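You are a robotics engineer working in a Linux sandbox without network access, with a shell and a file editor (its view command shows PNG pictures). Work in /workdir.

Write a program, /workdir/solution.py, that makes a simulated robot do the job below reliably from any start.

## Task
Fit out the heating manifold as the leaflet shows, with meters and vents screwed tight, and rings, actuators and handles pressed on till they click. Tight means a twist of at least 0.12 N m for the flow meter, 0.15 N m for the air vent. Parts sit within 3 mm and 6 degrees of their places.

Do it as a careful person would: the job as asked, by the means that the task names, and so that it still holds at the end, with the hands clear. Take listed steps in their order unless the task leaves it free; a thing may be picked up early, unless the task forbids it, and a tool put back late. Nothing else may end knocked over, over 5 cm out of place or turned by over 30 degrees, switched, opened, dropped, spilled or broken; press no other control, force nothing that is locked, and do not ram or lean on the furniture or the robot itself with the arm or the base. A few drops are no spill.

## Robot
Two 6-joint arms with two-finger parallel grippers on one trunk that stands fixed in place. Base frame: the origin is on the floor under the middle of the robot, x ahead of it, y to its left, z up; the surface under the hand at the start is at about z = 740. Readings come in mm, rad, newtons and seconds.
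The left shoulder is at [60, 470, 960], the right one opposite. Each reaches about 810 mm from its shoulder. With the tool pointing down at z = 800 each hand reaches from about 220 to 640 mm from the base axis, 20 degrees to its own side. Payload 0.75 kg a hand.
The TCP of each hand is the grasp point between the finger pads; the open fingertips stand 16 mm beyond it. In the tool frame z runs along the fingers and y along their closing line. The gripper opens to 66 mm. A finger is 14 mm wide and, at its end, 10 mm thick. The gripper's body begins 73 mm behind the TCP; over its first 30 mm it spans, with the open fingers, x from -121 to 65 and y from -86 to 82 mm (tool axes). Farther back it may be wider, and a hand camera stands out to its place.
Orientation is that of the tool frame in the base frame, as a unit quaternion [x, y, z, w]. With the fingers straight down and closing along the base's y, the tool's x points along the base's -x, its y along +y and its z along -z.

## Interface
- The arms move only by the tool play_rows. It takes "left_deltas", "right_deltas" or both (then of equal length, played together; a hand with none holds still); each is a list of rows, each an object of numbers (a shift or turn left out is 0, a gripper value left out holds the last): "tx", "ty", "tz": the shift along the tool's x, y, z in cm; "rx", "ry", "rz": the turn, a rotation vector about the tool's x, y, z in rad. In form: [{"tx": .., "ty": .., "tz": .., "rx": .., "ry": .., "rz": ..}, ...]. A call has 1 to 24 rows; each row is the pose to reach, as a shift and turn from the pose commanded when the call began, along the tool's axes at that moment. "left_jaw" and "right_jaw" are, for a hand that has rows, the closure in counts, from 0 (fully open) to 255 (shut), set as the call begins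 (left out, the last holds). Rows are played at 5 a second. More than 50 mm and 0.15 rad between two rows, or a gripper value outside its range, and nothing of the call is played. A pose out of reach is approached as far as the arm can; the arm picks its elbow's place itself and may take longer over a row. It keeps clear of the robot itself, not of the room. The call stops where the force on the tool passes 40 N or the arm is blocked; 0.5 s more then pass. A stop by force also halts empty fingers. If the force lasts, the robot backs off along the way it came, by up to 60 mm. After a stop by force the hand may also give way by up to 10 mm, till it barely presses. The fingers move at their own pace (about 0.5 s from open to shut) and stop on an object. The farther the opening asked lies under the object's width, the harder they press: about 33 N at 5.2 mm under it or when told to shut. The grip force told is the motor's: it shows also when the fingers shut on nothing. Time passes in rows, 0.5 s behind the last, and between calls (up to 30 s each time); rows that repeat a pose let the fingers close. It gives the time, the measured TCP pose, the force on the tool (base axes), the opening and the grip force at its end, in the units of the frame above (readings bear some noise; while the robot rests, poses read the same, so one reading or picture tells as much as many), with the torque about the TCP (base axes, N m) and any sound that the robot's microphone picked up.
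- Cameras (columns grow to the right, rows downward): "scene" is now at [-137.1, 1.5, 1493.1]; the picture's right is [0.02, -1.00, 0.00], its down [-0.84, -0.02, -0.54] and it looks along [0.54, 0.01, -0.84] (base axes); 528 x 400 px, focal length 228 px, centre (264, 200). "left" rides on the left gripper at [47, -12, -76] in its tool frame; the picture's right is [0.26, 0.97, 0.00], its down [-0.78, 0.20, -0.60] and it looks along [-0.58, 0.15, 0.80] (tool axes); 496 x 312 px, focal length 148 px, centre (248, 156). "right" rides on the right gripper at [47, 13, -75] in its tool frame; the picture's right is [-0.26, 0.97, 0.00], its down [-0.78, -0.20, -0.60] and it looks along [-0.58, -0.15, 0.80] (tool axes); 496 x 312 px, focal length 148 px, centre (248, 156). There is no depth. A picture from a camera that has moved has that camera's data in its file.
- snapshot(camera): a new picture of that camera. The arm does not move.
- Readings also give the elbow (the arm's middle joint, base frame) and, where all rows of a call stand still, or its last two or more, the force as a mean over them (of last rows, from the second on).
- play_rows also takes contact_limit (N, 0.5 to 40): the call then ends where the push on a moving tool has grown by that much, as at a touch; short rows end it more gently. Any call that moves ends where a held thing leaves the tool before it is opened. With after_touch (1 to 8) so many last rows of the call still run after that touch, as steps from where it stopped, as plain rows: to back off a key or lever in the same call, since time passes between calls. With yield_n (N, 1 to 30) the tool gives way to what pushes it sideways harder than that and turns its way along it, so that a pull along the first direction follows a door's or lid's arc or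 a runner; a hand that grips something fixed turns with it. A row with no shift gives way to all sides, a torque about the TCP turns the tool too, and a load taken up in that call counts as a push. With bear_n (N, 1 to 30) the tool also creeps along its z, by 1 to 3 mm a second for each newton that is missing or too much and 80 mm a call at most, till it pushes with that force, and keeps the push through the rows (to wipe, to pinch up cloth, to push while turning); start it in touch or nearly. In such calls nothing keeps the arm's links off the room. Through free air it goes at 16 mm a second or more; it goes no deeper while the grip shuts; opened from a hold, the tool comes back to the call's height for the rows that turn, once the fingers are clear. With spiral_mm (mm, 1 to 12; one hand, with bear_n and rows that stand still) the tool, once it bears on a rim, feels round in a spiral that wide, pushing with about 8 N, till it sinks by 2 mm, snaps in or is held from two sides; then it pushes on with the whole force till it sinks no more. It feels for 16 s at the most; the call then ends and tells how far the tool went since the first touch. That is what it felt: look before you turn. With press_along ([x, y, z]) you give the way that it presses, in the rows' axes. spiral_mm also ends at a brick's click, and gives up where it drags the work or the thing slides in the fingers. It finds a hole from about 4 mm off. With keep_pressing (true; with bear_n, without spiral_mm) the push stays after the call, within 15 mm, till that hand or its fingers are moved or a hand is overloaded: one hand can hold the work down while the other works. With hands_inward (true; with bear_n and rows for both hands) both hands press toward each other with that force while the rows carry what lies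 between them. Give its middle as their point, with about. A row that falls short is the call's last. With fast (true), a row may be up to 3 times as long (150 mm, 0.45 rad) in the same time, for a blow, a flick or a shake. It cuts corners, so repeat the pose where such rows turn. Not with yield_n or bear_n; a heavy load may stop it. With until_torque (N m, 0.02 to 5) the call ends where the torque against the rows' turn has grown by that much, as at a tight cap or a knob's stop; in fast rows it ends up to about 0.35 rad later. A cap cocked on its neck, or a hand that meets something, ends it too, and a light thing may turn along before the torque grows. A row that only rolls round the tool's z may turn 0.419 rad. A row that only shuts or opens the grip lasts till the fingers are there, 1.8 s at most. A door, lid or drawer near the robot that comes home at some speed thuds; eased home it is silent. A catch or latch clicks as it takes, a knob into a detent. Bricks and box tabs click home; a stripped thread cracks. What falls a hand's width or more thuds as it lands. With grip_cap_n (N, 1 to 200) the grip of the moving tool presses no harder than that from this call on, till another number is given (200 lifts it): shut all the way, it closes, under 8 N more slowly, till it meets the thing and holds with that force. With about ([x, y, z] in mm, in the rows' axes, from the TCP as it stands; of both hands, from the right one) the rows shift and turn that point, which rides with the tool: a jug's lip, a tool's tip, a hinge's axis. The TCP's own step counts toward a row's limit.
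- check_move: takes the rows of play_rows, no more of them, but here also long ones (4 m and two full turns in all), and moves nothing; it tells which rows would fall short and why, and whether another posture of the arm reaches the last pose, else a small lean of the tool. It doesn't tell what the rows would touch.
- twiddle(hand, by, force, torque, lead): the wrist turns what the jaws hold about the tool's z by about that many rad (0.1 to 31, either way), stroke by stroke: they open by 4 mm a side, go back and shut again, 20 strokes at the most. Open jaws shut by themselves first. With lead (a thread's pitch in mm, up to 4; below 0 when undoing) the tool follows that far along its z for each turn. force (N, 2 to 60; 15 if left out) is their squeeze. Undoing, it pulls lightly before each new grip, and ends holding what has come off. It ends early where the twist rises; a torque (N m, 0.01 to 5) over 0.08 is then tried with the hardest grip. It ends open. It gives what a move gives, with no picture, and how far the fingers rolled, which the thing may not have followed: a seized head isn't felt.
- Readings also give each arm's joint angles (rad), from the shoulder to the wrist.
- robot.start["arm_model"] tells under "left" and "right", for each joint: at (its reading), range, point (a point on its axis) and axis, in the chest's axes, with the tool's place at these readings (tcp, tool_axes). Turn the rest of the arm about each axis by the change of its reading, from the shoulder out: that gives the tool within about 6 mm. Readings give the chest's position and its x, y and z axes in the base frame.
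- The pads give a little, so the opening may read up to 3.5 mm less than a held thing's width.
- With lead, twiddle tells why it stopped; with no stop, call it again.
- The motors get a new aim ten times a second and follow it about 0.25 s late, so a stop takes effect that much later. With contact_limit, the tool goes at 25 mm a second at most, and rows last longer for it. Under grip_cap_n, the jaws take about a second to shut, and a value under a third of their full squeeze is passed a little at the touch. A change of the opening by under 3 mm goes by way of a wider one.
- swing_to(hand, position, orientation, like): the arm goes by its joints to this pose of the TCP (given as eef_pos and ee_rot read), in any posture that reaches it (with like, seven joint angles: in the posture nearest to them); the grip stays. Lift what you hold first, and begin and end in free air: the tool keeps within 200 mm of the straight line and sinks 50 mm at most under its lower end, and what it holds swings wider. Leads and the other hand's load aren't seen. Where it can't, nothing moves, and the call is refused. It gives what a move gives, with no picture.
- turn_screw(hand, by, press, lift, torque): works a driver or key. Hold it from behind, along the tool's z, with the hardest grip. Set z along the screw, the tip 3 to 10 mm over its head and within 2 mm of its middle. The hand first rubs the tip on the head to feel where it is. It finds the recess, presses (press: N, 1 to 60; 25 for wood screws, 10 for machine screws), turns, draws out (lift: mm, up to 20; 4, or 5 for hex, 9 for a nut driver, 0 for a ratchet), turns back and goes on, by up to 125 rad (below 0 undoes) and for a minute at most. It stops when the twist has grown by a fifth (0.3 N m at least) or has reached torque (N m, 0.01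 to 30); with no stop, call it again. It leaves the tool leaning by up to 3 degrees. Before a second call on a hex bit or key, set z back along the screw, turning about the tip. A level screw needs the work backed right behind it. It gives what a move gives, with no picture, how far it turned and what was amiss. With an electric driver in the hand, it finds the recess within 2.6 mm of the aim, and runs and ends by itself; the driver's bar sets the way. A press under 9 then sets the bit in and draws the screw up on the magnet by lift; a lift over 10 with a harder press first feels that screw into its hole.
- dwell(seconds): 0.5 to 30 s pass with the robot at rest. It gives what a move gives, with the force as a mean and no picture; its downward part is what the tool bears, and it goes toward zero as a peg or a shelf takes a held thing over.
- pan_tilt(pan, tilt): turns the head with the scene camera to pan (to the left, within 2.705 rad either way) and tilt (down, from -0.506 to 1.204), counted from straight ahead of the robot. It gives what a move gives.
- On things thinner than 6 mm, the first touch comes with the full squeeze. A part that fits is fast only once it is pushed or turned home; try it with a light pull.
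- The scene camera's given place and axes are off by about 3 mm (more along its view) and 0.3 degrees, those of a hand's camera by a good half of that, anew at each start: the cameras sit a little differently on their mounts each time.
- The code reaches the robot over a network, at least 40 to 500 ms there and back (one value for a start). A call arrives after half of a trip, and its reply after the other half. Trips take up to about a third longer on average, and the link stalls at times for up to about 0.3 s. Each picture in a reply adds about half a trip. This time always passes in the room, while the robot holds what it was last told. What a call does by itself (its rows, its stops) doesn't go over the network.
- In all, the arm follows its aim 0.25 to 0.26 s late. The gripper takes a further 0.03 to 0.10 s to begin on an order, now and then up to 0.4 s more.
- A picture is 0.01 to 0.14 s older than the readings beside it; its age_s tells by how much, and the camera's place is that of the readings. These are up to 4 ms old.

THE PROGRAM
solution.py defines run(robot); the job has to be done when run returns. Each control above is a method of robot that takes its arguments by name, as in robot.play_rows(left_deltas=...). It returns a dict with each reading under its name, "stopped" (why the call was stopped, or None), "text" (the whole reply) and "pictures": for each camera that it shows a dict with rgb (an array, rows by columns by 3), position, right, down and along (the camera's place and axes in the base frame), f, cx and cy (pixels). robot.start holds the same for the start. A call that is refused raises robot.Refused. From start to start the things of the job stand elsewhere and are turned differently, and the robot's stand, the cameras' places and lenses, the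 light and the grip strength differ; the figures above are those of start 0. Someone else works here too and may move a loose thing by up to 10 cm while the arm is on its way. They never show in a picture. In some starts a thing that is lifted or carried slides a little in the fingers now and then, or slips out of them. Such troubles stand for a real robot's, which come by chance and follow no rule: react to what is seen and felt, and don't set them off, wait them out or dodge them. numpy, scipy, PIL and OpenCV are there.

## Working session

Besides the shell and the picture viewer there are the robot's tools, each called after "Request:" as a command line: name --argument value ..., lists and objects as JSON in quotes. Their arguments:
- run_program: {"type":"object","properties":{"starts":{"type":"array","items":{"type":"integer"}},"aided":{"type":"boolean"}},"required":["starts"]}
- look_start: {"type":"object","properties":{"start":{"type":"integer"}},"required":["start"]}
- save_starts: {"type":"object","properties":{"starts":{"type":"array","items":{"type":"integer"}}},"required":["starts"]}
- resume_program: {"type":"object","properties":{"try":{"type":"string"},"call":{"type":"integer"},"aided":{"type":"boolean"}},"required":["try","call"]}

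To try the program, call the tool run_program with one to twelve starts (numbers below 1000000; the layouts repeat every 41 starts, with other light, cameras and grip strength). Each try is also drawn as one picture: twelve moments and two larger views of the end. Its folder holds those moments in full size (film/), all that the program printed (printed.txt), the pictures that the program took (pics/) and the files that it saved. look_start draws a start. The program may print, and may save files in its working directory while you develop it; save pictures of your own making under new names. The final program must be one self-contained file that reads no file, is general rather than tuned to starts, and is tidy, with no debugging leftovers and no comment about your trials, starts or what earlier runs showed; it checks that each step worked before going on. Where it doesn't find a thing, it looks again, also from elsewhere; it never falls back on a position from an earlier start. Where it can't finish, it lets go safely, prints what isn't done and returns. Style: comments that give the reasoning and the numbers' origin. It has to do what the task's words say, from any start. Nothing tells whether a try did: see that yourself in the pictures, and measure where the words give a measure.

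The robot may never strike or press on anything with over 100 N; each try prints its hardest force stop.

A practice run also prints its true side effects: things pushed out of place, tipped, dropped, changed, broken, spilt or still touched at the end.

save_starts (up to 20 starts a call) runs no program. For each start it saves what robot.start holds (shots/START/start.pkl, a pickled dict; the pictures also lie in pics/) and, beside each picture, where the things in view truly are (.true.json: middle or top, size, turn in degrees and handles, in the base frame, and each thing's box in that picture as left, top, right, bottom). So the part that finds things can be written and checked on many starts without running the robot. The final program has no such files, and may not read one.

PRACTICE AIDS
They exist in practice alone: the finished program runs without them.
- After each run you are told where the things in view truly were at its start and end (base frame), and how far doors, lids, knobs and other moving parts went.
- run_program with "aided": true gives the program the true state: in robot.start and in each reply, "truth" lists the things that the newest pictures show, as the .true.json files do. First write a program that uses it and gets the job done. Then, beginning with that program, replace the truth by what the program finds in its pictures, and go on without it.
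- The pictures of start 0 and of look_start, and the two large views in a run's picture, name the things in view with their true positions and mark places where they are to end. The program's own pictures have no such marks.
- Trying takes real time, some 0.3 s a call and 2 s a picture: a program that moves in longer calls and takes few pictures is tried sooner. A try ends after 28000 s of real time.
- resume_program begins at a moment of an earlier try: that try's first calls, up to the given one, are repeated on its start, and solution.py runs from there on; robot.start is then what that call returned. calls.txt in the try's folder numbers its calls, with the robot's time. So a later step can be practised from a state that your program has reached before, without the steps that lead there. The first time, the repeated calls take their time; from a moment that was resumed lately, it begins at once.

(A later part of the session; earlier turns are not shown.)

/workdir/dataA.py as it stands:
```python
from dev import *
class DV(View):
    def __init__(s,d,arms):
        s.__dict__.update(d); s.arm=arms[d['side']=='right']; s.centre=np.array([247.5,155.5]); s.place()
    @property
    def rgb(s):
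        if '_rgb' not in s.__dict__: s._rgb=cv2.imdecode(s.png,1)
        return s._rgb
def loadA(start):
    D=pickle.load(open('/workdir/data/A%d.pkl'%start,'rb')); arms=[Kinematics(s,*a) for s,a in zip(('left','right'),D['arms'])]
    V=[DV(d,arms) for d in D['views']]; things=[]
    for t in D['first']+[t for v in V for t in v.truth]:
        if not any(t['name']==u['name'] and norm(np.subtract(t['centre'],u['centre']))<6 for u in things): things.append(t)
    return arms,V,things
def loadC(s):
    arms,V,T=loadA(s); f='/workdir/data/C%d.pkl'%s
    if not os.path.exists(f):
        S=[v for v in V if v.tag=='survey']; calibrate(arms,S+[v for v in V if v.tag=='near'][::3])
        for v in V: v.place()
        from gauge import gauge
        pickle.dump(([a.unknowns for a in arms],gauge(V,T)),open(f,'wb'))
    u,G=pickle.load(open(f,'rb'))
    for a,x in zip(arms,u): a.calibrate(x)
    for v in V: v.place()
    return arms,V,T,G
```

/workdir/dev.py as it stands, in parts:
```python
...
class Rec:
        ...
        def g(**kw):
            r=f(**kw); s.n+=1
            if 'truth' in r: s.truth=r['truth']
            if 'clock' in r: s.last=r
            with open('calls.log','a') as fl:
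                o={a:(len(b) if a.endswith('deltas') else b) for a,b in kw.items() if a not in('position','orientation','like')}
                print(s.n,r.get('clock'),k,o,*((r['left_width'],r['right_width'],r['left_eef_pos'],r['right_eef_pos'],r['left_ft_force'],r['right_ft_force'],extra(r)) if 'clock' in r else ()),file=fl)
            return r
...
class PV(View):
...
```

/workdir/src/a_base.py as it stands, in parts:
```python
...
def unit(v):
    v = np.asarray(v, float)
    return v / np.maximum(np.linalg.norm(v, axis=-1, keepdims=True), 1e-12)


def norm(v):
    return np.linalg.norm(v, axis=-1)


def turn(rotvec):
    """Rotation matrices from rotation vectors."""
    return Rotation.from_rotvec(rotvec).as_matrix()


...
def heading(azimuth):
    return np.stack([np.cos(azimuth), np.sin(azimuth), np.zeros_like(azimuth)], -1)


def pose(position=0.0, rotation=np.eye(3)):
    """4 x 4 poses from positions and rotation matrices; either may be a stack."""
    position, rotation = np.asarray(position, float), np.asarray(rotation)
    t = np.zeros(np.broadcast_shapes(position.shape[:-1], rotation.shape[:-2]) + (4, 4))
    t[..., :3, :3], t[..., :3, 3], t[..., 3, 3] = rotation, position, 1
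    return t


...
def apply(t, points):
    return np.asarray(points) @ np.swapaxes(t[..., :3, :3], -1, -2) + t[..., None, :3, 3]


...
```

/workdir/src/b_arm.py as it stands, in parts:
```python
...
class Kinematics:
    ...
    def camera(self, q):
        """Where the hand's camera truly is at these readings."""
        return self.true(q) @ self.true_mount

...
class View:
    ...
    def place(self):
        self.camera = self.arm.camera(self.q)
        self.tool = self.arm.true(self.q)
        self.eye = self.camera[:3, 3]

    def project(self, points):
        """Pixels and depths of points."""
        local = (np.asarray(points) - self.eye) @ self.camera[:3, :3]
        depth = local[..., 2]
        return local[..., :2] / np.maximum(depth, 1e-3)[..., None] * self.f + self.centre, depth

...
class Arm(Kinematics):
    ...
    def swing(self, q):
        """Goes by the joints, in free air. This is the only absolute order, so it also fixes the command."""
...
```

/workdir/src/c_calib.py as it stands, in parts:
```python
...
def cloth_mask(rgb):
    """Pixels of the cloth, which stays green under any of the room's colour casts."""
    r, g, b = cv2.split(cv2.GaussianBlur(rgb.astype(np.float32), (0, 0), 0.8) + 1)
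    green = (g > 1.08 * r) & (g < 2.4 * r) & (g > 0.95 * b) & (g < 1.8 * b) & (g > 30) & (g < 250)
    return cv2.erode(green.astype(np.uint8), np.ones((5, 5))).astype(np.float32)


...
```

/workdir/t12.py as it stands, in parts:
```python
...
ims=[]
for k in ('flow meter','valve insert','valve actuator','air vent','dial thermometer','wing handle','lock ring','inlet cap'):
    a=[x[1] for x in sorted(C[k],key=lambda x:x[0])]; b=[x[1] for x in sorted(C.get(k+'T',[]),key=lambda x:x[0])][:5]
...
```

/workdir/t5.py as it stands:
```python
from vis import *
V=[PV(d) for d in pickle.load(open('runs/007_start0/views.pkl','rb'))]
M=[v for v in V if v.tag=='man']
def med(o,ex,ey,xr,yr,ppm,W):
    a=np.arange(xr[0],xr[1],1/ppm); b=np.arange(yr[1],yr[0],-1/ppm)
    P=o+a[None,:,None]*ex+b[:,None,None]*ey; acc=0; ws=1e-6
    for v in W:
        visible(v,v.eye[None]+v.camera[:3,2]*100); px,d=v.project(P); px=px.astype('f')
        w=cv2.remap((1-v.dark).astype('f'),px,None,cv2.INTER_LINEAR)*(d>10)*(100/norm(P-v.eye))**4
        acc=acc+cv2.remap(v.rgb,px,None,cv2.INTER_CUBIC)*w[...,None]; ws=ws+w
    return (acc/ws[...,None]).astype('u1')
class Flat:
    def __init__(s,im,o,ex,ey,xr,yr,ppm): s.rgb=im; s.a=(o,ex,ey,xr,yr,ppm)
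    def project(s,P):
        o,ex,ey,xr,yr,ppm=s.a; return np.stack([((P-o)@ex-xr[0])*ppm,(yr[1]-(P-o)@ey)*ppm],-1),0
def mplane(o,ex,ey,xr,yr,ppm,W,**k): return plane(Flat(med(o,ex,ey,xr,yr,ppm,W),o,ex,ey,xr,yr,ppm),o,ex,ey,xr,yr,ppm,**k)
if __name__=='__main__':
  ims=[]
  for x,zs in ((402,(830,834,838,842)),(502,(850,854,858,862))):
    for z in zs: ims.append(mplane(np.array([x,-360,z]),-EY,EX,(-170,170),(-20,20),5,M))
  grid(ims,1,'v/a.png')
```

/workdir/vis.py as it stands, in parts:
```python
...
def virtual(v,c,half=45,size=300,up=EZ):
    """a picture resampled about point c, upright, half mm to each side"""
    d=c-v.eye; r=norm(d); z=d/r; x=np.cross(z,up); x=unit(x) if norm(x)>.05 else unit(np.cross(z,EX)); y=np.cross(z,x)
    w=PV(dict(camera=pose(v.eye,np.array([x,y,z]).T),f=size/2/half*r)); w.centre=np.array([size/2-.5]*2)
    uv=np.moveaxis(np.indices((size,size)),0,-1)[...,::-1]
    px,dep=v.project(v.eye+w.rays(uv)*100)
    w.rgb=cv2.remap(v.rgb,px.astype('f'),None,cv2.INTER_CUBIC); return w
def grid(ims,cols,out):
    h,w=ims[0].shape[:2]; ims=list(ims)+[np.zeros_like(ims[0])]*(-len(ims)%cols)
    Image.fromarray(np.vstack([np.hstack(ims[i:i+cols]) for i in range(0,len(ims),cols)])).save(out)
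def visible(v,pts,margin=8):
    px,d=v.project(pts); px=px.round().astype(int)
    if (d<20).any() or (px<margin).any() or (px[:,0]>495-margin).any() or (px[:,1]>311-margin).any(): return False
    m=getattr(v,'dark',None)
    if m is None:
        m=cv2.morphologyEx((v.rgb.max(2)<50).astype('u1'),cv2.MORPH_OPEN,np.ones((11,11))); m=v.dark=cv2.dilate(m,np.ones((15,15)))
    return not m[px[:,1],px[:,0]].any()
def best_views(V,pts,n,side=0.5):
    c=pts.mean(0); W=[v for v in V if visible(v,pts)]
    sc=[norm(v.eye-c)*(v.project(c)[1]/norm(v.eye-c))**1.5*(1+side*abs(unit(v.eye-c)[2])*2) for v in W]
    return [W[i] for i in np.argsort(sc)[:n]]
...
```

View /workdir/v/a.png

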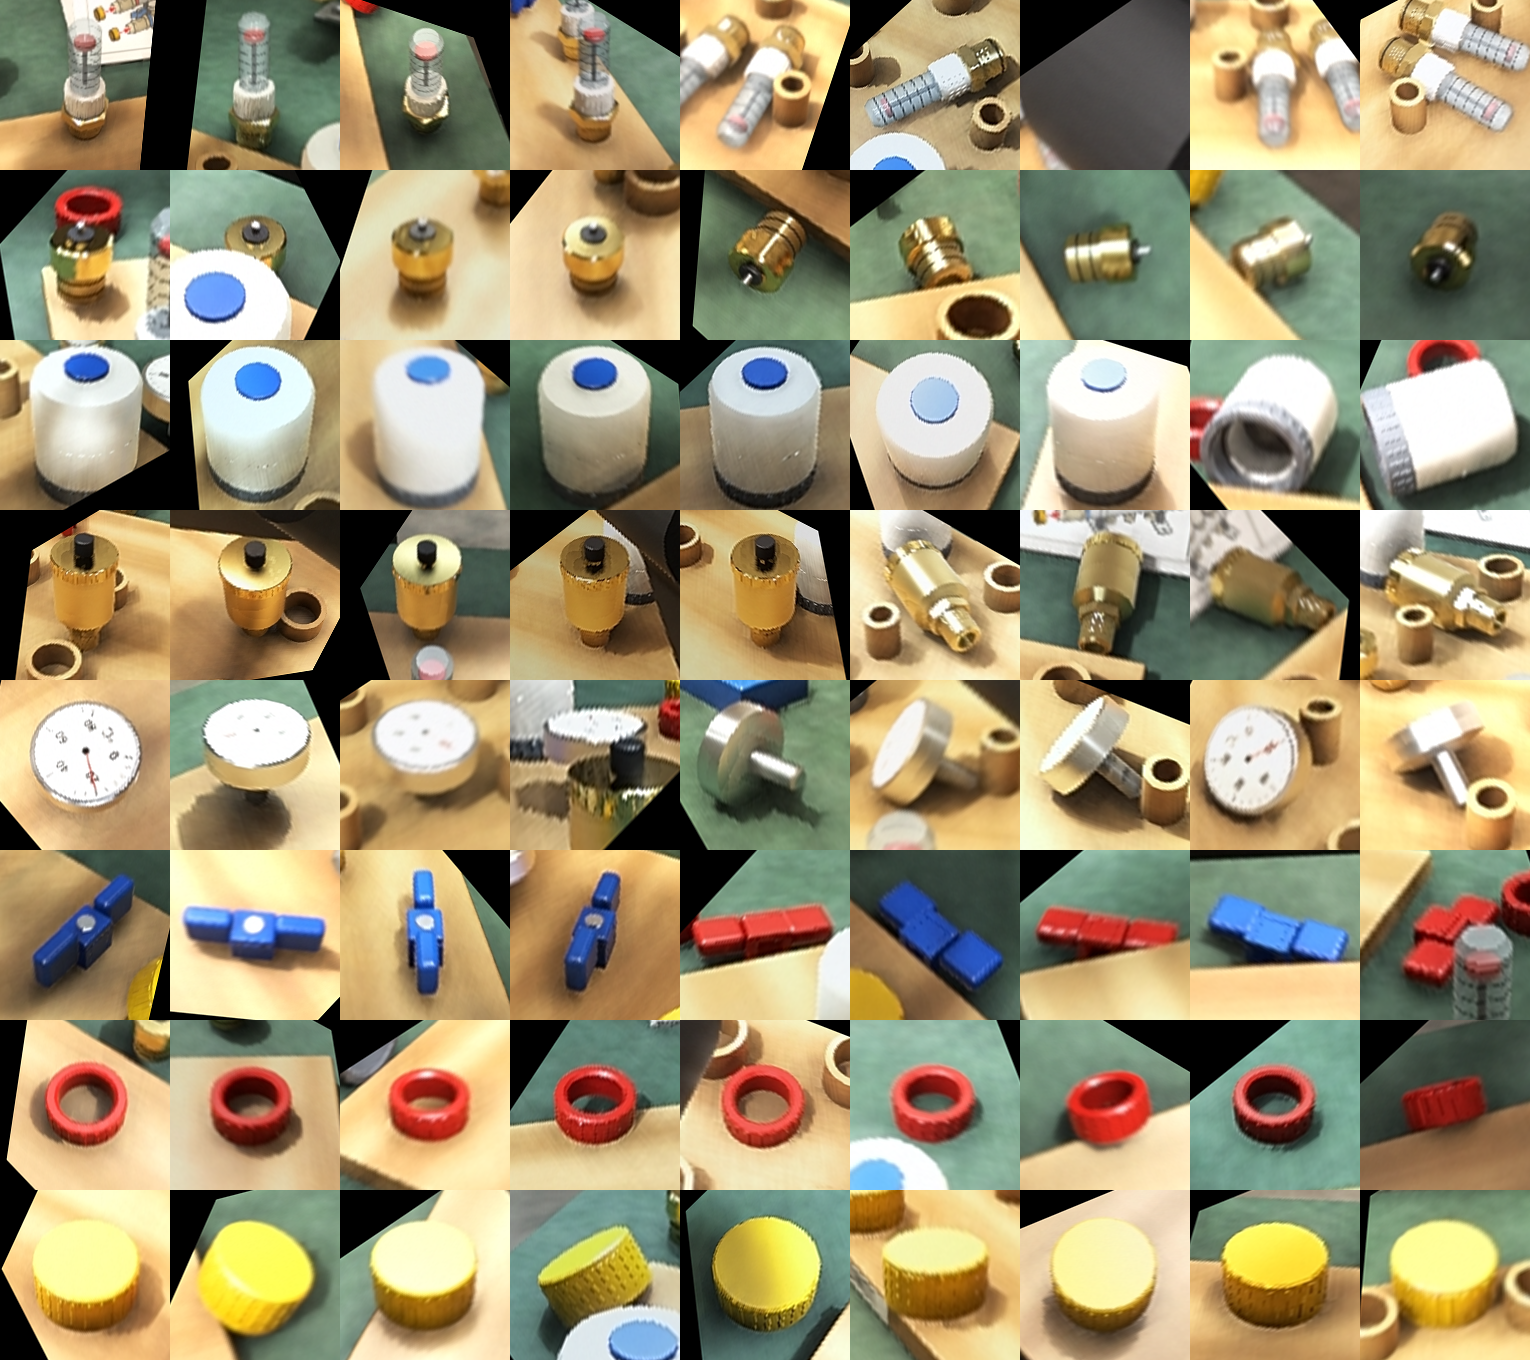

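```bash
cd /workdir; cat > t13.py <<'E'
from dataA import *
from vis import *
ims=[]
for s in (101,109,116):
    arms,V,T,G=loadC(s)
    m=[t for t in T if t['name']=='heating manifold'][0]; l=[t for t in T if t['name']=='manifold leaflet'][0]; print(m,l)
    c=apply(G,[m['centre']])[0]
    for v in best_views(V,c+np.array([[50,150,20],[-50,150,20],[50,-150,20],[-50,-150,20]]),1,side=.3): ims.append(virtual(v,c,180,500).rgb)
    c=apply(G,[l['centre']])[0]; a=l['yaw']*DEG
    for e in (-1,1):
      p=c+heading(np.array(a))*210*e-heading(np.array(a+np.pi/2))*96; p[2]=740
      W=[v for v in V if visible(v,p[None],25)]; W.sort(key=lambda v:-abs(unit(v.eye-p)[1]))
      ims.append(virtual(W[len(W)//3],p,120,500).rgb)
grid(ims,3,'v/a.png')
E
python t13.py
```

```text
{'name': 'heating manifold', 'centre': [402.0, -310.0, 801.0], 'size': [324.0, 190.0, 122.0], 'yaw': -90.0, 'tilt': 0, 'foot_top_z': [740.0, 862.0]} {'name': 'manifold leaflet', 'centre': [698.0, -183.0, 873.0], 'size': [420.0, 193.0, 265.0], 'yaw': -89.0, 'tilt': 0, 'foot_top_z': [740.0, 1005.0]}
{'name': 'heating manifold', 'centre': [452.0, -410.0, 801.0], 'size': [324.0, 190.0, 122.0], 'yaw': -90.0, 'tilt': 0, 'foot_top_z': [740.0, 862.0]} {'name': 'manifold leaflet', 'centre': [729.0, -328.0, 873.0], 'size': [420.0, 193.0, 265.0], 'yaw': -96.0, 'tilt': 0, 'foot_top_z': [740.0, 1005.0]}
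{'name': 'heating manifold', 'centre': [502.0, -360.0, 801.0], 'size': [324.0, 190.0, 122.0], 'yaw': -90.0, 'tilt': 0, 'foot_top_z': [740.0, 862.0]} {'name': 'manifold leaflet', 'centre': [776.0, -208.0, 873.0], 'size': [420.0, 193.0, 265.0], 'yaw': -84.0, 'tilt': 0, 'foot_top_z': [740.0, 1005.0]}
```

View /workdir/v/a.png

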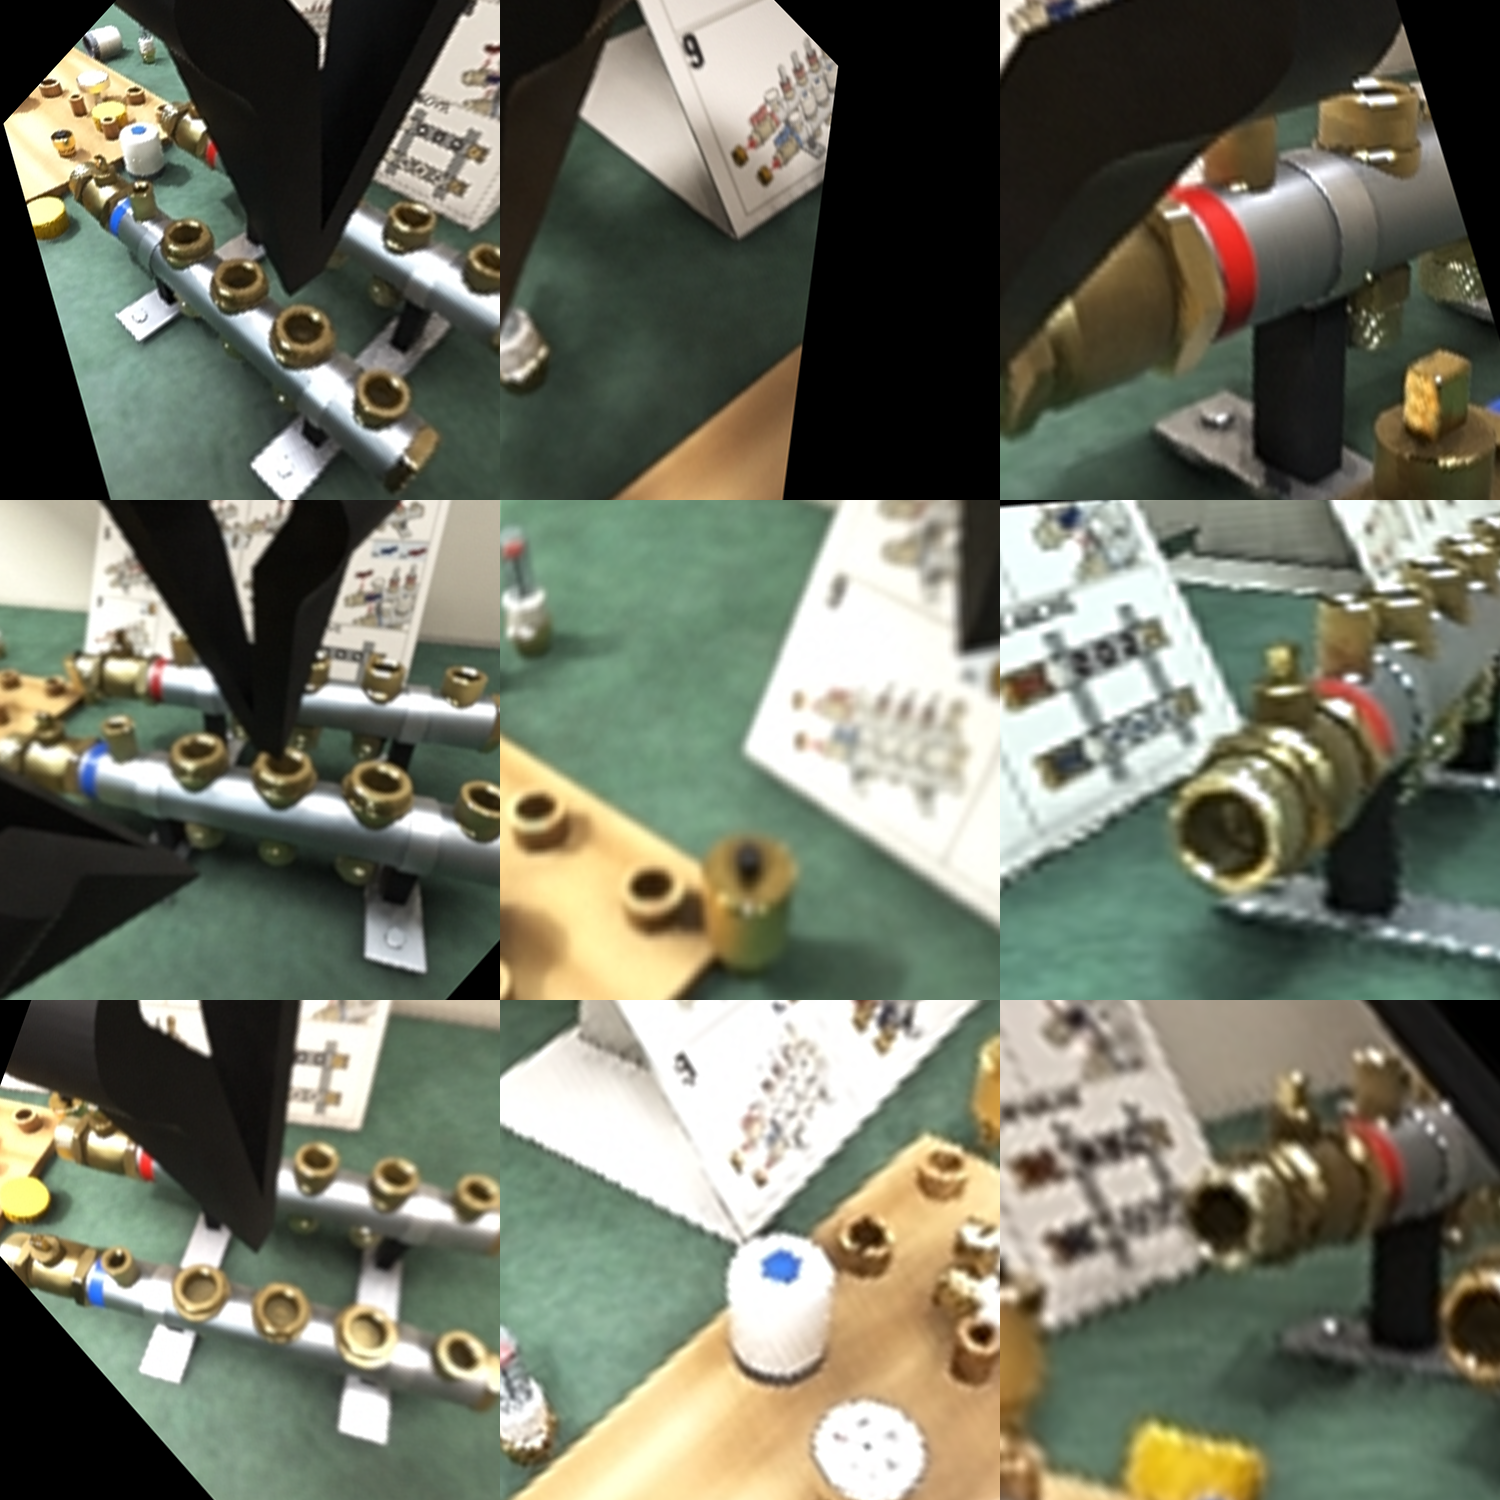

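```bash
cd /workdir; cat > t14.py <<'E'
from dataA import *
from vis import *
# average over layouts in the board frame; sharpness by height
def stack(origin,xr,yr,zs,ppm,ex=-EY,ey=EX,maxd=260,sel=None):
    a=np.arange(xr[0],xr[1],1/ppm); b=np.arange(yr[1],yr[0],-1/ppm); acc=np.zeros((len(zs),len(b),len(a),3),'f'); ws=np.zeros(acc.shape[:3],'f')+1e-6
    for s in range(100,118):
        arms,V,T,G=loadC(s); B=np.array([t for t in T if t['name']=='manifold kit board'][0]['centre']); B[2]=0
        for v in V:
            if v.tag!='near' or norm(v.eye[:2]-(B+origin)[:2])>maxd: continue
            visible(v,v.eye[None]+v.camera[:3,2]*100); im=v.rgb.astype('f')/np.percentile(v.rgb,70)*120; ok=(1-v.dark).astype('f')
            for k,z in enumerate(zs):
                P=apply(G,(B+origin+z*np.cross(ex,ey)+a[None,:,None]*ex+b[:,None,None]*ey).astype('f')); px,d=v.project(P); px=px.astype('f')
                w=(cv2.remap(ok,px,None,cv2.INTER_LINEAR)*(d>10)*(100/norm(P-v.eye))**2).astype('f')
                acc[k]+=cv2.remap(im,px,None,cv2.INTER_LINEAR)*w[...,None]; ws[k]+=w
    return np.clip(acc/ws[...,None],0,255).astype('u1')
if __name__=='__main__':
    zs=[754,762,765,768,771,774,777]
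    S=stack(np.zeros(3),(-180,180),(-145,145),zs,1.5,maxd=170); pickle.dump(S,open('/tmp/board.pkl','wb'))
    grid([S[0],S[1],S[2],S[3],S[4],S[6]],3,'v/a.png')
E
time python t14.py
```

```text
real	1m7.268s
user	1m12.398s
sys	0m2.423s
```

View /workdir/v/a.png

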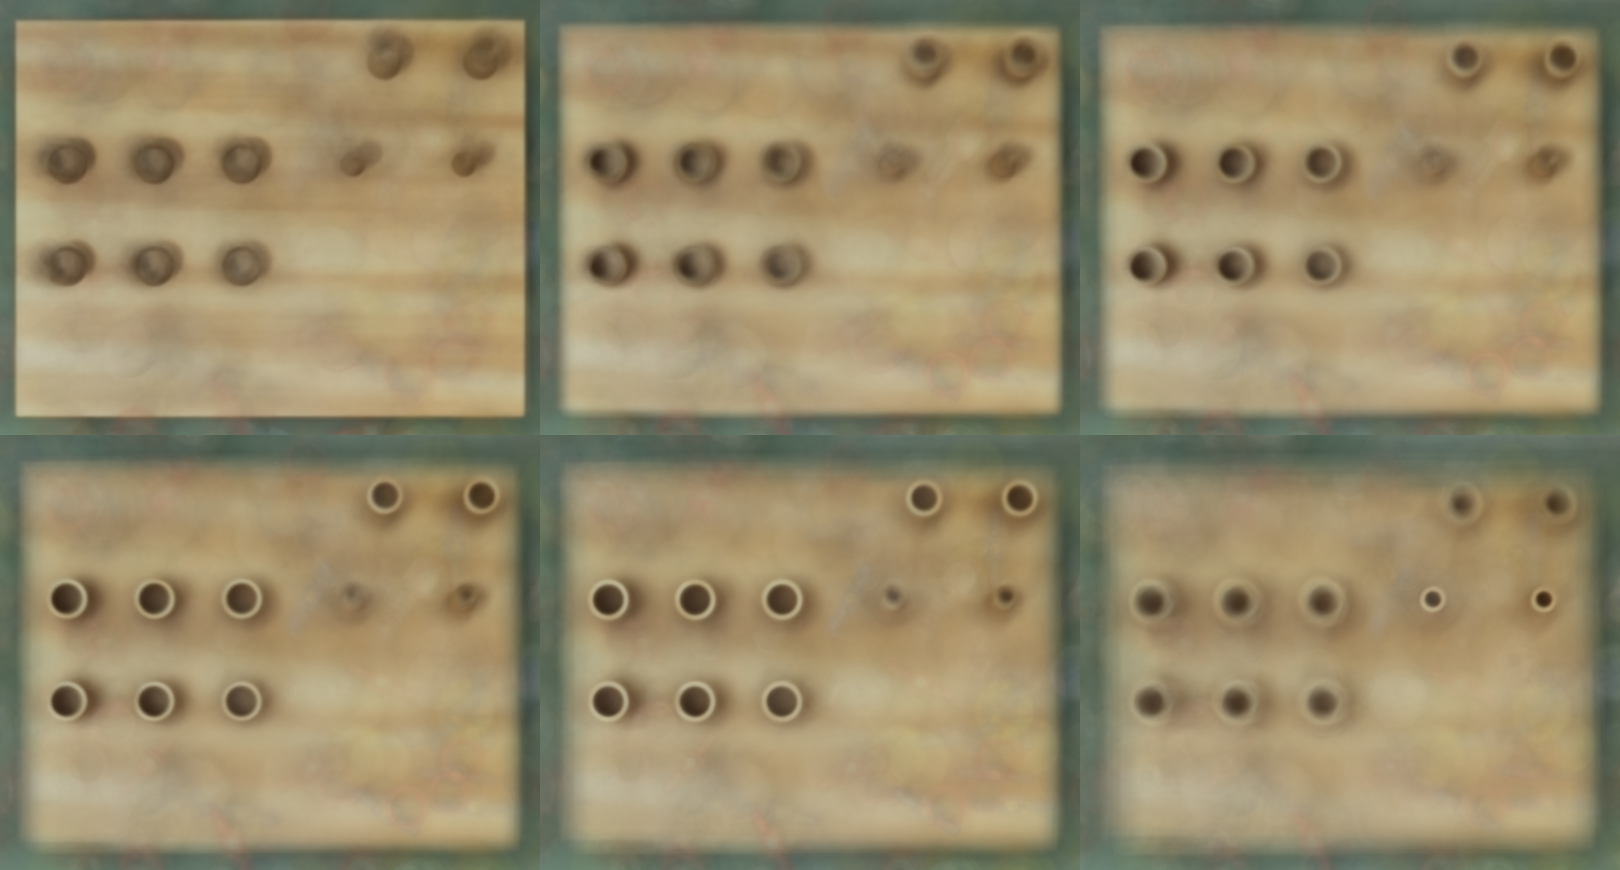

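```bash
cd /workdir; cat > t15.py <<'E'
from t14 import *
from t5 import Flat
ims=[]
for vv,zs in ((-48,[60,89,92,94,96,101]),(48,[80,109,112,114,116,121])):
    S=stack(np.array([vv,-437,740.]),(-205,140),(-24,24),zs,4,maxd=230); pickle.dump(S,open('/tmp/man%d.pkl'%vv,'wb'))
    for k,im in enumerate(S):
        im=im.copy()
        for u in (-153,-100,-50,0,50,100): cv2.drawMarker(im,(int((u+205)*4),96),(255,0,255),cv2.MARKER_CROSS,14,1)
        cv2.putText(im,str(zs[k]),(2,14),0,.5,(255,255,255),1); ims.append(im)
grid([ims[i] for i in (0,2,3,4,5,6,9,11)],1,'v/a.png')
E
time python t15.py
```

```text
real	2m15.264s
user	2m24.321s
sys	0m4.810s
```

View /workdir/v/a.png

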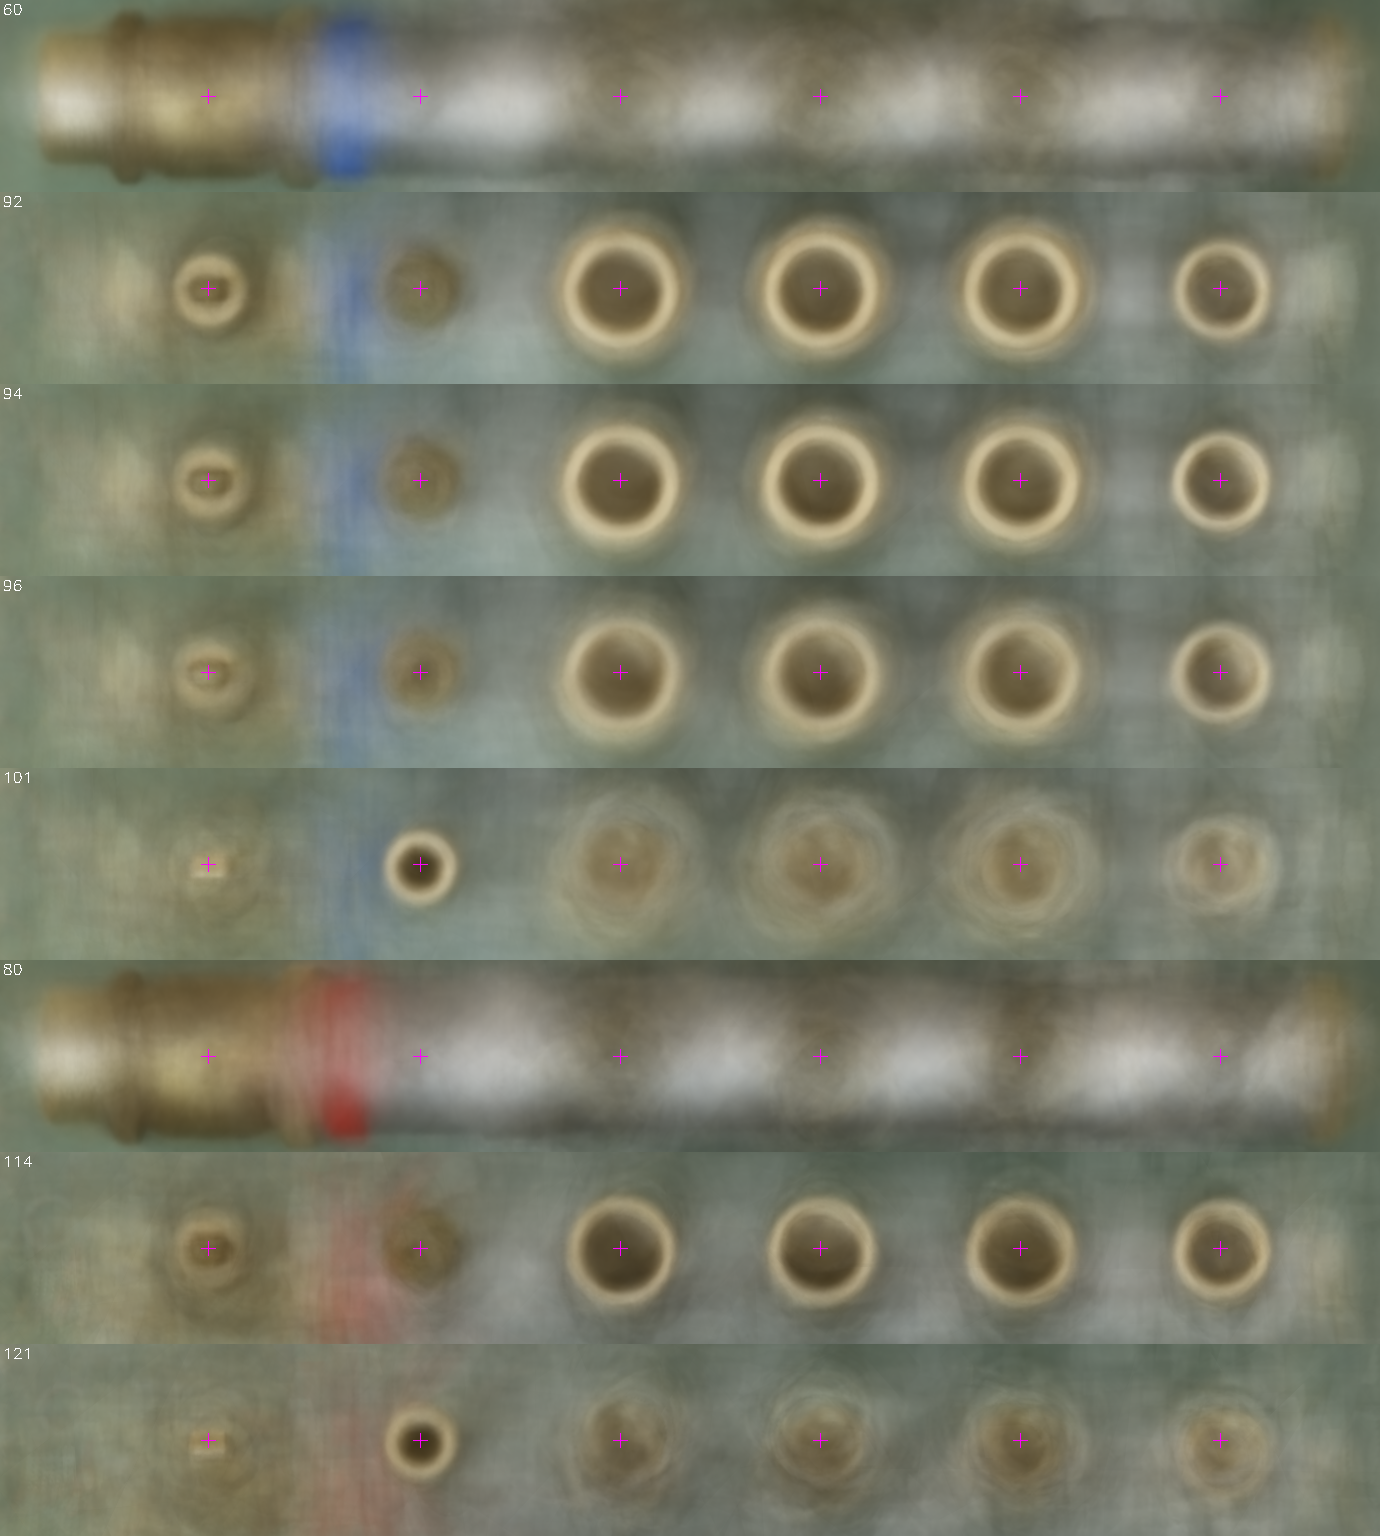

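```bash
mkdir -p /workdir/ml; cd /workdir; cat > ml/render.py <<'E'
"""dev only: sphere-traced parts for training pictures"""
import sys; sys.path.insert(0,'/workdir')
from dataA import *
F32=np.float32
NAMES=['flow meter','lock ring','valve insert','valve actuator','air vent','dial thermometer','blue wing handle','red wing handle','inlet cap','port','well','stem','inlet','plug','sleeve','pack','corner']
K={n:i for i,n in enumerate(NAMES)}
LEN={0:72,1:13,2:31,3:52.5,4:67,5:34,6:21,7:21,8:20}
PROF={0:[(0,0),(8.6,0),(9.5,1),(9.5,13.5),(11.5,13.5),(11.5,21),(9.75,21),(9.75,36),(7,36),(7,69.5),(5,72),(0,72)],
1:[(10.75,0),(13.8,0),(14.5,.7),(14.5,12.3),(13.8,13),(10.75,13)],
2:[(0,0),(8.6,0),(9.3,.8),(9.3,13.5),(11.4,13.5),(11.4,22.3),(10.7,23),(5,23),(5,26),(1.5,26),(1.5,31),(0,31)],
3:[(15,0),(19.2,0),(19.2,10),(19.5,10),(19.5,46),(17.5,51),(8,51),(8,52.5),(0,52.5),(0,30),(12,30),(12,10),(15,10)],
4:[(4,0),(7.2,0),(7.75,.8),(7.75,12.5),(9.5,12.5),(9.5,19),(11,19),(14.75,23),(14.75,54),(15.5,54),(15.5,60),(13.5,61.5),(4.25,61.5),(4.25,66.3),(3.6,67),(0,67),(0,6),(4,6)],
5:[(0,0),(3.3,0),(4.25,1.2),(4.25,21),(6,21),(6,22),(19,22),(19,33.3),(18.3,34),(0,34)],
8:[(17,0),(19,0),(19,18.8),(17.8,20),(0,20),(0,17),(17,17)],
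'sl':[(10.5,0),(13.5,0),(13.5,16),(10.5,16)],'sm':[(9,0),(12,0),(12,16),(9,16)],'ss':[(5.5,0),(8.5,0),(8.5,23),(5.5,23)],
'vp':[(0,0),(13,0),(13,18),(16.5,18),(16.5,24),(14.5,24),(14.5,34),(10,34),(10,20),(0,20)],'mp':[(0,0),(13.5,0),(13.5,34),(10,34),(10,20),(0,20)],
'ap':[(0,0),(12,0),(12,34),(8,34),(8,20),(0,20)],'we':[(0,0),(9,0),(9,42),(5,42),(5,20),(0,20)],'st':[(0,0),(9,0),(9,32),(4,32),(4,41),(0,41)],
'bar':[(0,0),(16.5,0),(16.5,17),(21,17),(20,24),(20,70),(19.5,70),(19.5,324),(0,324)]}
HEX={0:(13.5,21),4:(12.5,19)}
PP=8.; _S={}
def table(k):
    if k not in _S:
        p=np.array(PROF[k],float); L=p[:,1].max(); R=p[:,0].max(); pp=PP if L<100 else 2.; m=np.zeros((int((L+16)*pp),int((R+8)*pp)*2),'u1'); o=m.shape[1]//2
        for sg in (1,-1): cv2.fillPoly(m,[np.round(np.c_[o+sg*p[:,0]*pp,(p[:,1]+8)*pp]*16).astype('i')],1,shift=4)
        d=cv2.distanceTransform(1-m,cv2.DIST_L2,0)-cv2.distanceTransform(m,cv2.DIST_L2,0); d=cv2.GaussianBlur(d-np.sign(d)*.5+.5,(0,0),1.5)/pp
        _S[k]=(np.ascontiguousarray(d[:,o:]),L,R+(2 if k in HEX else 0),pp)
    return _S[k]
def rbox(x,y,z,h,r):
    a,b,c=np.abs(x)-(h[0]-r),np.abs(y)-(h[1]-r),np.abs(z)-(h[2]-r)
    return np.sqrt(np.maximum(a,0)**2+np.maximum(b,0)**2+np.maximum(c,0)**2)+np.minimum(np.maximum(a,np.maximum(b,c)),0)-r
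def size(k): return (21,27) if k in (6,7) else table(k)[1:3]
def sdf(k,x,y,z):
    """z from the foot"""
    if k in (6,7):
        d=np.minimum(rbox(x,y,z-8.5,(7.5,6.5,8.5),1.),rbox(np.abs(x)-16.5,y,z-14,(9.5,4,7),2.2))
        return np.maximum(d,-rbox(x,y,z,(4.6,3.2,9),.3))
    d,L,R,pp=table(k); r=np.sqrt(x*x+y*y)
    if k in HEX:
        ax,ay=np.abs(x),np.abs(y); r=np.where((z>HEX[k][0]-.2)&(z<HEX[k][1]+.2),np.maximum(ay,F32(.866)*ax+F32(.5)*ay),r)
    n=len(r); m=-n%512
    u=np.concatenate([r*F32(pp),np.zeros(m,F32)]).reshape(-1,512); v=np.concatenate([(z+8)*F32(pp),np.zeros(m,F32)]).reshape(-1,512)
    return cv2.remap(d,u,v,cv2.INTER_LINEAR,borderMode=cv2.BORDER_REPLICATE).ravel()[:n]
def trace(k,T,eye,rays,steps=40,eps=.06):
    """T: pose of the middle. returns indices, range, local points, local rays"""
    L,R=size(k); o=((eye-T[:3,3])@T[:3,:3]+[0,0,L/2]).astype(F32); d=rays@T[:3,:3].astype(F32)
    hi=np.array([R+.5,(7 if k in(6,7) else R+.5),L+.5],F32); lo=-hi; lo[2]=-.5
    with np.errstate(all='ignore'): a,b=(lo-o)/d,(hi-o)/d
    t0=np.maximum(np.minimum(a,b).max(1),1); t1=np.maximum(a,b).min(1); idx=np.flatnonzero(t1>t0)
    t,t1=t0[idx],t1[idx]; dx,dy,dz=(np.ascontiguousarray(d[idx,i]) for i in range(3)); HI,HT=[],[]
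    for it in range(steps):
        if not len(idx): break
        s=sdf(k,o[0]+t*dx,o[1]+t*dy,o[2]+t*dz); t=t+s; hit=s<(eps if it<steps-1 else .5)
        HI.append(idx[hit]); HT.append(t[hit]); go=~hit&(t<t1); idx,t,t1,dx,dy,dz=idx[go],t[go],t1[go],dx[go],dy[go],dz[go]
    if not HI: return np.zeros(0,int),np.zeros(0,F32),None,None
    idx,t=np.concatenate(HI),np.concatenate(HT); return idx,t,o+t[:,None]*d[idx],d[idx]
BRASS=(.80,.56,.17); STEEL=(.72,.72,.72)
def material(k,p,d,n,rng):
    x,y,z=p.T; r=np.hypot(x,y); az=np.arctan2(y,x); N=len(p); col=np.zeros((N,3),F32); met=np.zeros(N,F32); al=np.ones(N,F32); side=np.abs(n[:,2])<.5
    def put(m,c,me=0): col[m]=np.array(c)*np.exp(rng.normal(0,.06,3)); met[m]=me
    def knurl(m,cnt,a): m=m&side; s=(a*np.sin(cnt*az[m]))[:,None]; n[m]=unit(n[m]+s*np.c_[-np.sin(az[m]),np.cos(az[m]),0*az[m]]); col[m]*=1-.35*np.abs(s)
    def thread(m): m=m&side; n[m]=unit(n[m]+.45*np.sin(z[m]*4.2+az[m])[:,None]*EZ)
    A=np.ones(N,bool)
    if k==0:
        put(A,BRASS,1); thread(z<13); put((abs(z-2.5)<.6)&side,(.05,.04,.03)); m=z>21.15; put(m,(.85,.85,.83)); knurl(m&(z<35.8),24,.3)
        m=(z>36.15)|((z>35.5)&(r<7.2)); put(m,(.52,.56,.6)); al[m]=rng.uniform(.5,.8)
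        t=-(x*d[:,0]+y*d[:,1])/np.maximum(d[:,0]**2+d[:,1]**2,1e-4); c=p+t[:,None]*d; off=np.hypot(c[:,0],c[:,1]); sl=np.abs(d[:,2])/np.sqrt(np.maximum(1-d[:,2]**2,1e-4))
        w=m&(off<.9)&(c[:,2]>36)&(c[:,2]<62); put(w,(.1,.1,.1)); al[w]=.85
        w=m&(off<5.2)&(abs(c[:,2]-63)<1.8+np.sqrt(np.maximum(27-off**2,0))*sl); put(w,(.65,.17,.2) if rng.random()<.5 else (.7,.33,.36)); al[w]=.9
        w=m&side&(z<66)&((z-36)%5.5<.55)&(np.sin(az*2)>-.7); put(w,(.1,.1,.12)); al[w]=.85
    elif k==1: put(A,(.62,.02,.025)); knurl(r>14,24,.35); col[r<11.2]*=.6
    elif k==2:
        put(A,BRASS,1); put(side&((abs(z-4.5)<.6)|(abs(z-9)<.6)),(.04,.03,.02)); put((z>23.1)|((z>22.5)&(r<5.2)),(.04,.04,.045)); put(z>26.15,STEEL,.6)
    elif k==3:
        put(A,(.85,.85,.84)); m=z<10; put(m,(.16,.17,.2)); knurl(m&(r>18),36,.4); put((z>51.1)|((z>50)&(r<8.2)),(.03,.13,.68)); m=(r<15.3)&(z<31); col[m]*=np.clip(.8-z[m]/35,.08,1)[:,None]
    elif k==4:
        put(A,BRASS,1); thread((z<12.4)&(r>7)); knurl((z>54)&(z<60),30,.4); put((z>61.65)|((z>61)&(r<4.4)),(.025,.025,.028)); col[(r<4.2)&(z<7)]*=.2
    elif k==5:
        put(A,STEEL,1); m=(z>33.5)&(r<17.3); put(m,(.9,.9,.9)); put(m&(r<1.2),(.03,.03,.03)); put(m&(r>14.5)&(r<16.3)&(np.sin(az*30)>.6)&(az>-2.2),(.45,.45,.45))
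        put(m&(abs(r-10.5)<1.7)&(np.sin(az*6)>.55)&(np.sin(x*3.1)*np.sin(y*2.7+x)>-.25),(.2,.2,.2)); put(m&(abs(y)<.5)&(x>1)&(x<14),(.7,.1,.05))
    elif k in(6,7): put(A,(.02,.09,.5) if k==6 else (.6,.02,.025)); put((z>16.5)&(r<3.3),STEEL,.5); col[(abs(x)<4.8)&(abs(y)<3.4)&(z<9.5)]*=.25
    elif k==8:
        put(A,(.85,.6,.02)); knurl(r>18.5,36,.45); m=(r<17.3)&(z<18); col[m]*=rng.uniform(.4,.85)
        if rng.random()<.4: put(m&(z>16.5),(.03,.03,.03))
    return col,met,al
class Light:
    def __init__(s,rng,white):
        s.white=(white*np.exp(rng.normal(0,.22))*np.exp(rng.normal(0,.04,3))).astype(F32); s.dirs=unit(rng.normal(0,.7,(3,3))*[1,1,.2]+EZ).astype(F32); s.pw=rng.dirichlet([1,1,1])*rng.uniform(.4,.9)
        s.amb=rng.uniform(.25,.6); s.sky=rng.uniform(.15,.8); s.w=rng.normal(0,2.2,(4,3)).astype(F32); s.ph=rng.uniform(0,7,4).astype(F32); s.shine=rng.choice([15,40,100]); s.spec=rng.uniform(.3,2.5); s.rough=rng.uniform(.05,.45)
def shade(k,T,p,d,light,rng,ground):
    e=F32(.2); x,y,z=(np.ascontiguousarray(c) for c in p.T); s0=sdf(k,x,y,z)
    n=unit(np.c_[sdf(k,x+e,y,z)-s0,sdf(k,x,y+e,z)-s0,sdf(k,x,y,z+e)-s0]).astype(F32); q=p+4*n
    ao=np.clip(sdf(k,*(np.ascontiguousarray(c) for c in q.T))/4,0,1)*.6+.4
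    col,met,al=material(k,p,d,n,rng); R=T[:3,:3].astype(F32); n=n@R.T; d=d@R.T; P=(p-[0,0,LEN[k]/2])@R.T+T[:3,3]
    ref=d-2*np.sum(d*n,1,keepdims=True)*n; g=ground(P,ref); up=n[:,2:]*.5+.5
    dif=light.white*(light.amb*(.3+.7*up)+(np.maximum(n@light.dirs.T,0)@light.pw)[:,None])+.35*(1-up)*g.mean(0)
    sp=(np.maximum(ref@light.dirs.T,0)**light.shine@light.pw)[:,None]*light.spec*light.white
    sky=light.white*(light.sky*np.exp(.45*np.sin(ref@light.w.T+light.ph).sum(1)))[:,None]; t=np.clip(.5+ref[:,2:]*4,0,1)
    env=(t*sky+(1-t)*g)*(1-light.rough)+light.rough*dif; fres=.025+.3*(1-np.abs(np.sum(d*n,1,keepdims=True)))**5; m=met[:,None]
    return (m*col*(env+3*sp)+(1-m)*(col*dif+fres*env+.25*sp))*ao[:,None],al
def window(v,k,T,pad=2):
    L,R=size(k); c=np.array([[a,b,z] for a in(-R,R) for b in(-R,R) for z in(-L/2,L/2)]); px,d=v.project(apply(T,c))
    if (d<3).all(): return None
    if (d<3).any(): px=np.clip(px,-999,999)
    lo=np.maximum(np.floor(px.min(0))-pad,0).astype(int); hi=np.minimum(np.ceil(px.max(0))+pad+1,[496,312]).astype(int)
    return None if (hi<=lo).any() else (slice(lo[1],hi[1]),slice(lo[0],hi[0]))
def grid_rays(v,w,ss):
    ys=(np.arange(w[0].start*ss,w[0].stop*ss)+.5)/ss-.5; xs=(np.arange(w[1].start*ss,w[1].stop*ss)+.5)/ss-.5
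    r=np.empty((len(ys),len(xs),3),F32); r[...,0]=((xs-247.5)/v.f)[None]; r[...,1]=((ys-155.5)/v.f)[:,None]; r[...,2]=1
    r/=np.sqrt((r*r).sum(2))[...,None]; return r.reshape(-1,3)@v.camera[:3,:3].T.astype(F32),r.shape[:2]
def depth_of(v,k,T):
    w=window(v,k,T,0)
    if w is None: return None
    rays,sh=grid_rays(v,w,1); idx,t,_,_=trace(k,T,v.eye,rays,14,.4); D=np.full(sh[0]*sh[1],np.inf,F32); D[idx]=t; return w,D.reshape(sh)
def draw(v,img,depth,k,T,light,rng,blur,floor,sharp=0):
    """img: linear float picture, changed in place. returns window and the part's own depth"""
    w=window(v,k,T,4)
    if w is None: return None
    ss=2 if (w[0].stop-w[0].start)*(w[1].stop-w[1].start)<9000 else 1
    rays,sh=grid_rays(v,w,ss); idx,t,p,d=trace(k,T,v.eye,rays)
    if len(idx)<8: return None
    def ground(P,ref):
        Q=P+ref*np.clip((floor-P[:,2])/np.minimum(ref[:,2],-.05),0,150)[:,None]; Q[:,2]=floor; px=np.clip(v.project(Q)[0],0,[495,311]).astype(int); return v.soft[px[:,1],px[:,0]]
    c,al=shade(k,T,p,d,light,rng,ground); D=np.full(sh[0]*sh[1],np.inf,F32); D[idx]=t; D=D.reshape(sh)
    front=t<np.repeat(np.repeat(depth[w],ss,0),ss,1).ravel()[idx]+.3; al=al*front
    layer=np.zeros((sh[0]*sh[1],4),F32); layer[idx]=np.c_[np.minimum(c,1.5)*al[:,None],al]; layer=layer.reshape(*sh,4)
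    if ss>1: layer=cv2.resize(layer,None,fx=.5,fy=.5,interpolation=cv2.INTER_AREA)
    a=layer[...,3:]; cg=np.minimum(layer[...,:3]/np.maximum(a,1e-4),1)**(1/2.2); layer=np.dstack([cg*a,a]); layer=cv2.GaussianBlur(layer,(0,0),blur)
    if sharp: layer=layer+sharp*(layer-cv2.GaussianBlur(layer,(0,0),1.))
    img[w]=img[w]*(1-layer[...,3:])+layer[...,:3]; D=D[::ss,::ss]; depth[w]=np.minimum(depth[w],D); return w,D
def frame(c,a,spin=0.):
    return pose(c,swing(EZ,unit(a))@turn([0,0,spin]))
def prep(v):
    im=v.rgb.astype(F32)/255; v.soft=cv2.blur(im,(7,7))**2.2; m=cloth_mask(v.rgb)>0
    return im,(np.median(v.soft[m],0)/np.array([.085,.17,.115]) if m.sum()>2000 else np.ones(3))
if __name__=='__main__':
    from vis import *
    rng=np.random.default_rng(0); C={}; t0=0; n=0
    for s in range(100,108):
        arms,V,T,G=loadC(s)
        for t in T:
            if t['name'] not in K or t['tilt']>0: continue
            k=K[t['name']]; c=apply(G,[t['centre']])[0]; c[2]=t['foot_top_z'][0]+LEN[k]/2
            for v in best_views(V,c+np.array([[25,0,0],[-25,0,0],[0,25,0],[0,-25,0],[0,0,30]]),1,side=1.0):
                r=norm(v.eye-c); C.setdefault(k,[]).append((r*(v.project(c)[1]/r)**1.5*(1+1.5*unit(v.eye-c)[2]),v,c,t))
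    ims=[]
    for k in (0,2,3,4,5,6,1,8):
        for _,v,c,t in sorted(C[k],key=lambda x:x[0])[:4]:
            h=42 if k in(0,4) else 32; ims.append(virtual(v,c,h,170).rgb); im,white=prep(v)
            m=np.zeros((312,496),'u1'); Tp=frame(c,EZ,t['yaw']*DEG); w,D=depth_of(v,k,Tp); m[w]=np.isfinite(D); im=cv2.inpaint(v.rgb,cv2.dilate(m,np.ones((7,7))),3,cv2.INPAINT_TELEA).astype(F32)/255
            a=time.time(); draw(v,im,np.full((312,496),np.inf,F32),k,Tp,Light(rng,white),rng,.5,t['foot_top_z'][0],.3); t0+=time.time()-a; n+=1
            u=PV(dict(rgb=np.clip(im*255,0,255).astype('u1'),camera=v.camera,f=v.f)); ims.append(virtual(u,c,h,170).rgb)
    grid(ims,8,'v/a.png'); print(t0/n)
E
python ml/render.py
```

```text
0.007156945765018463
```

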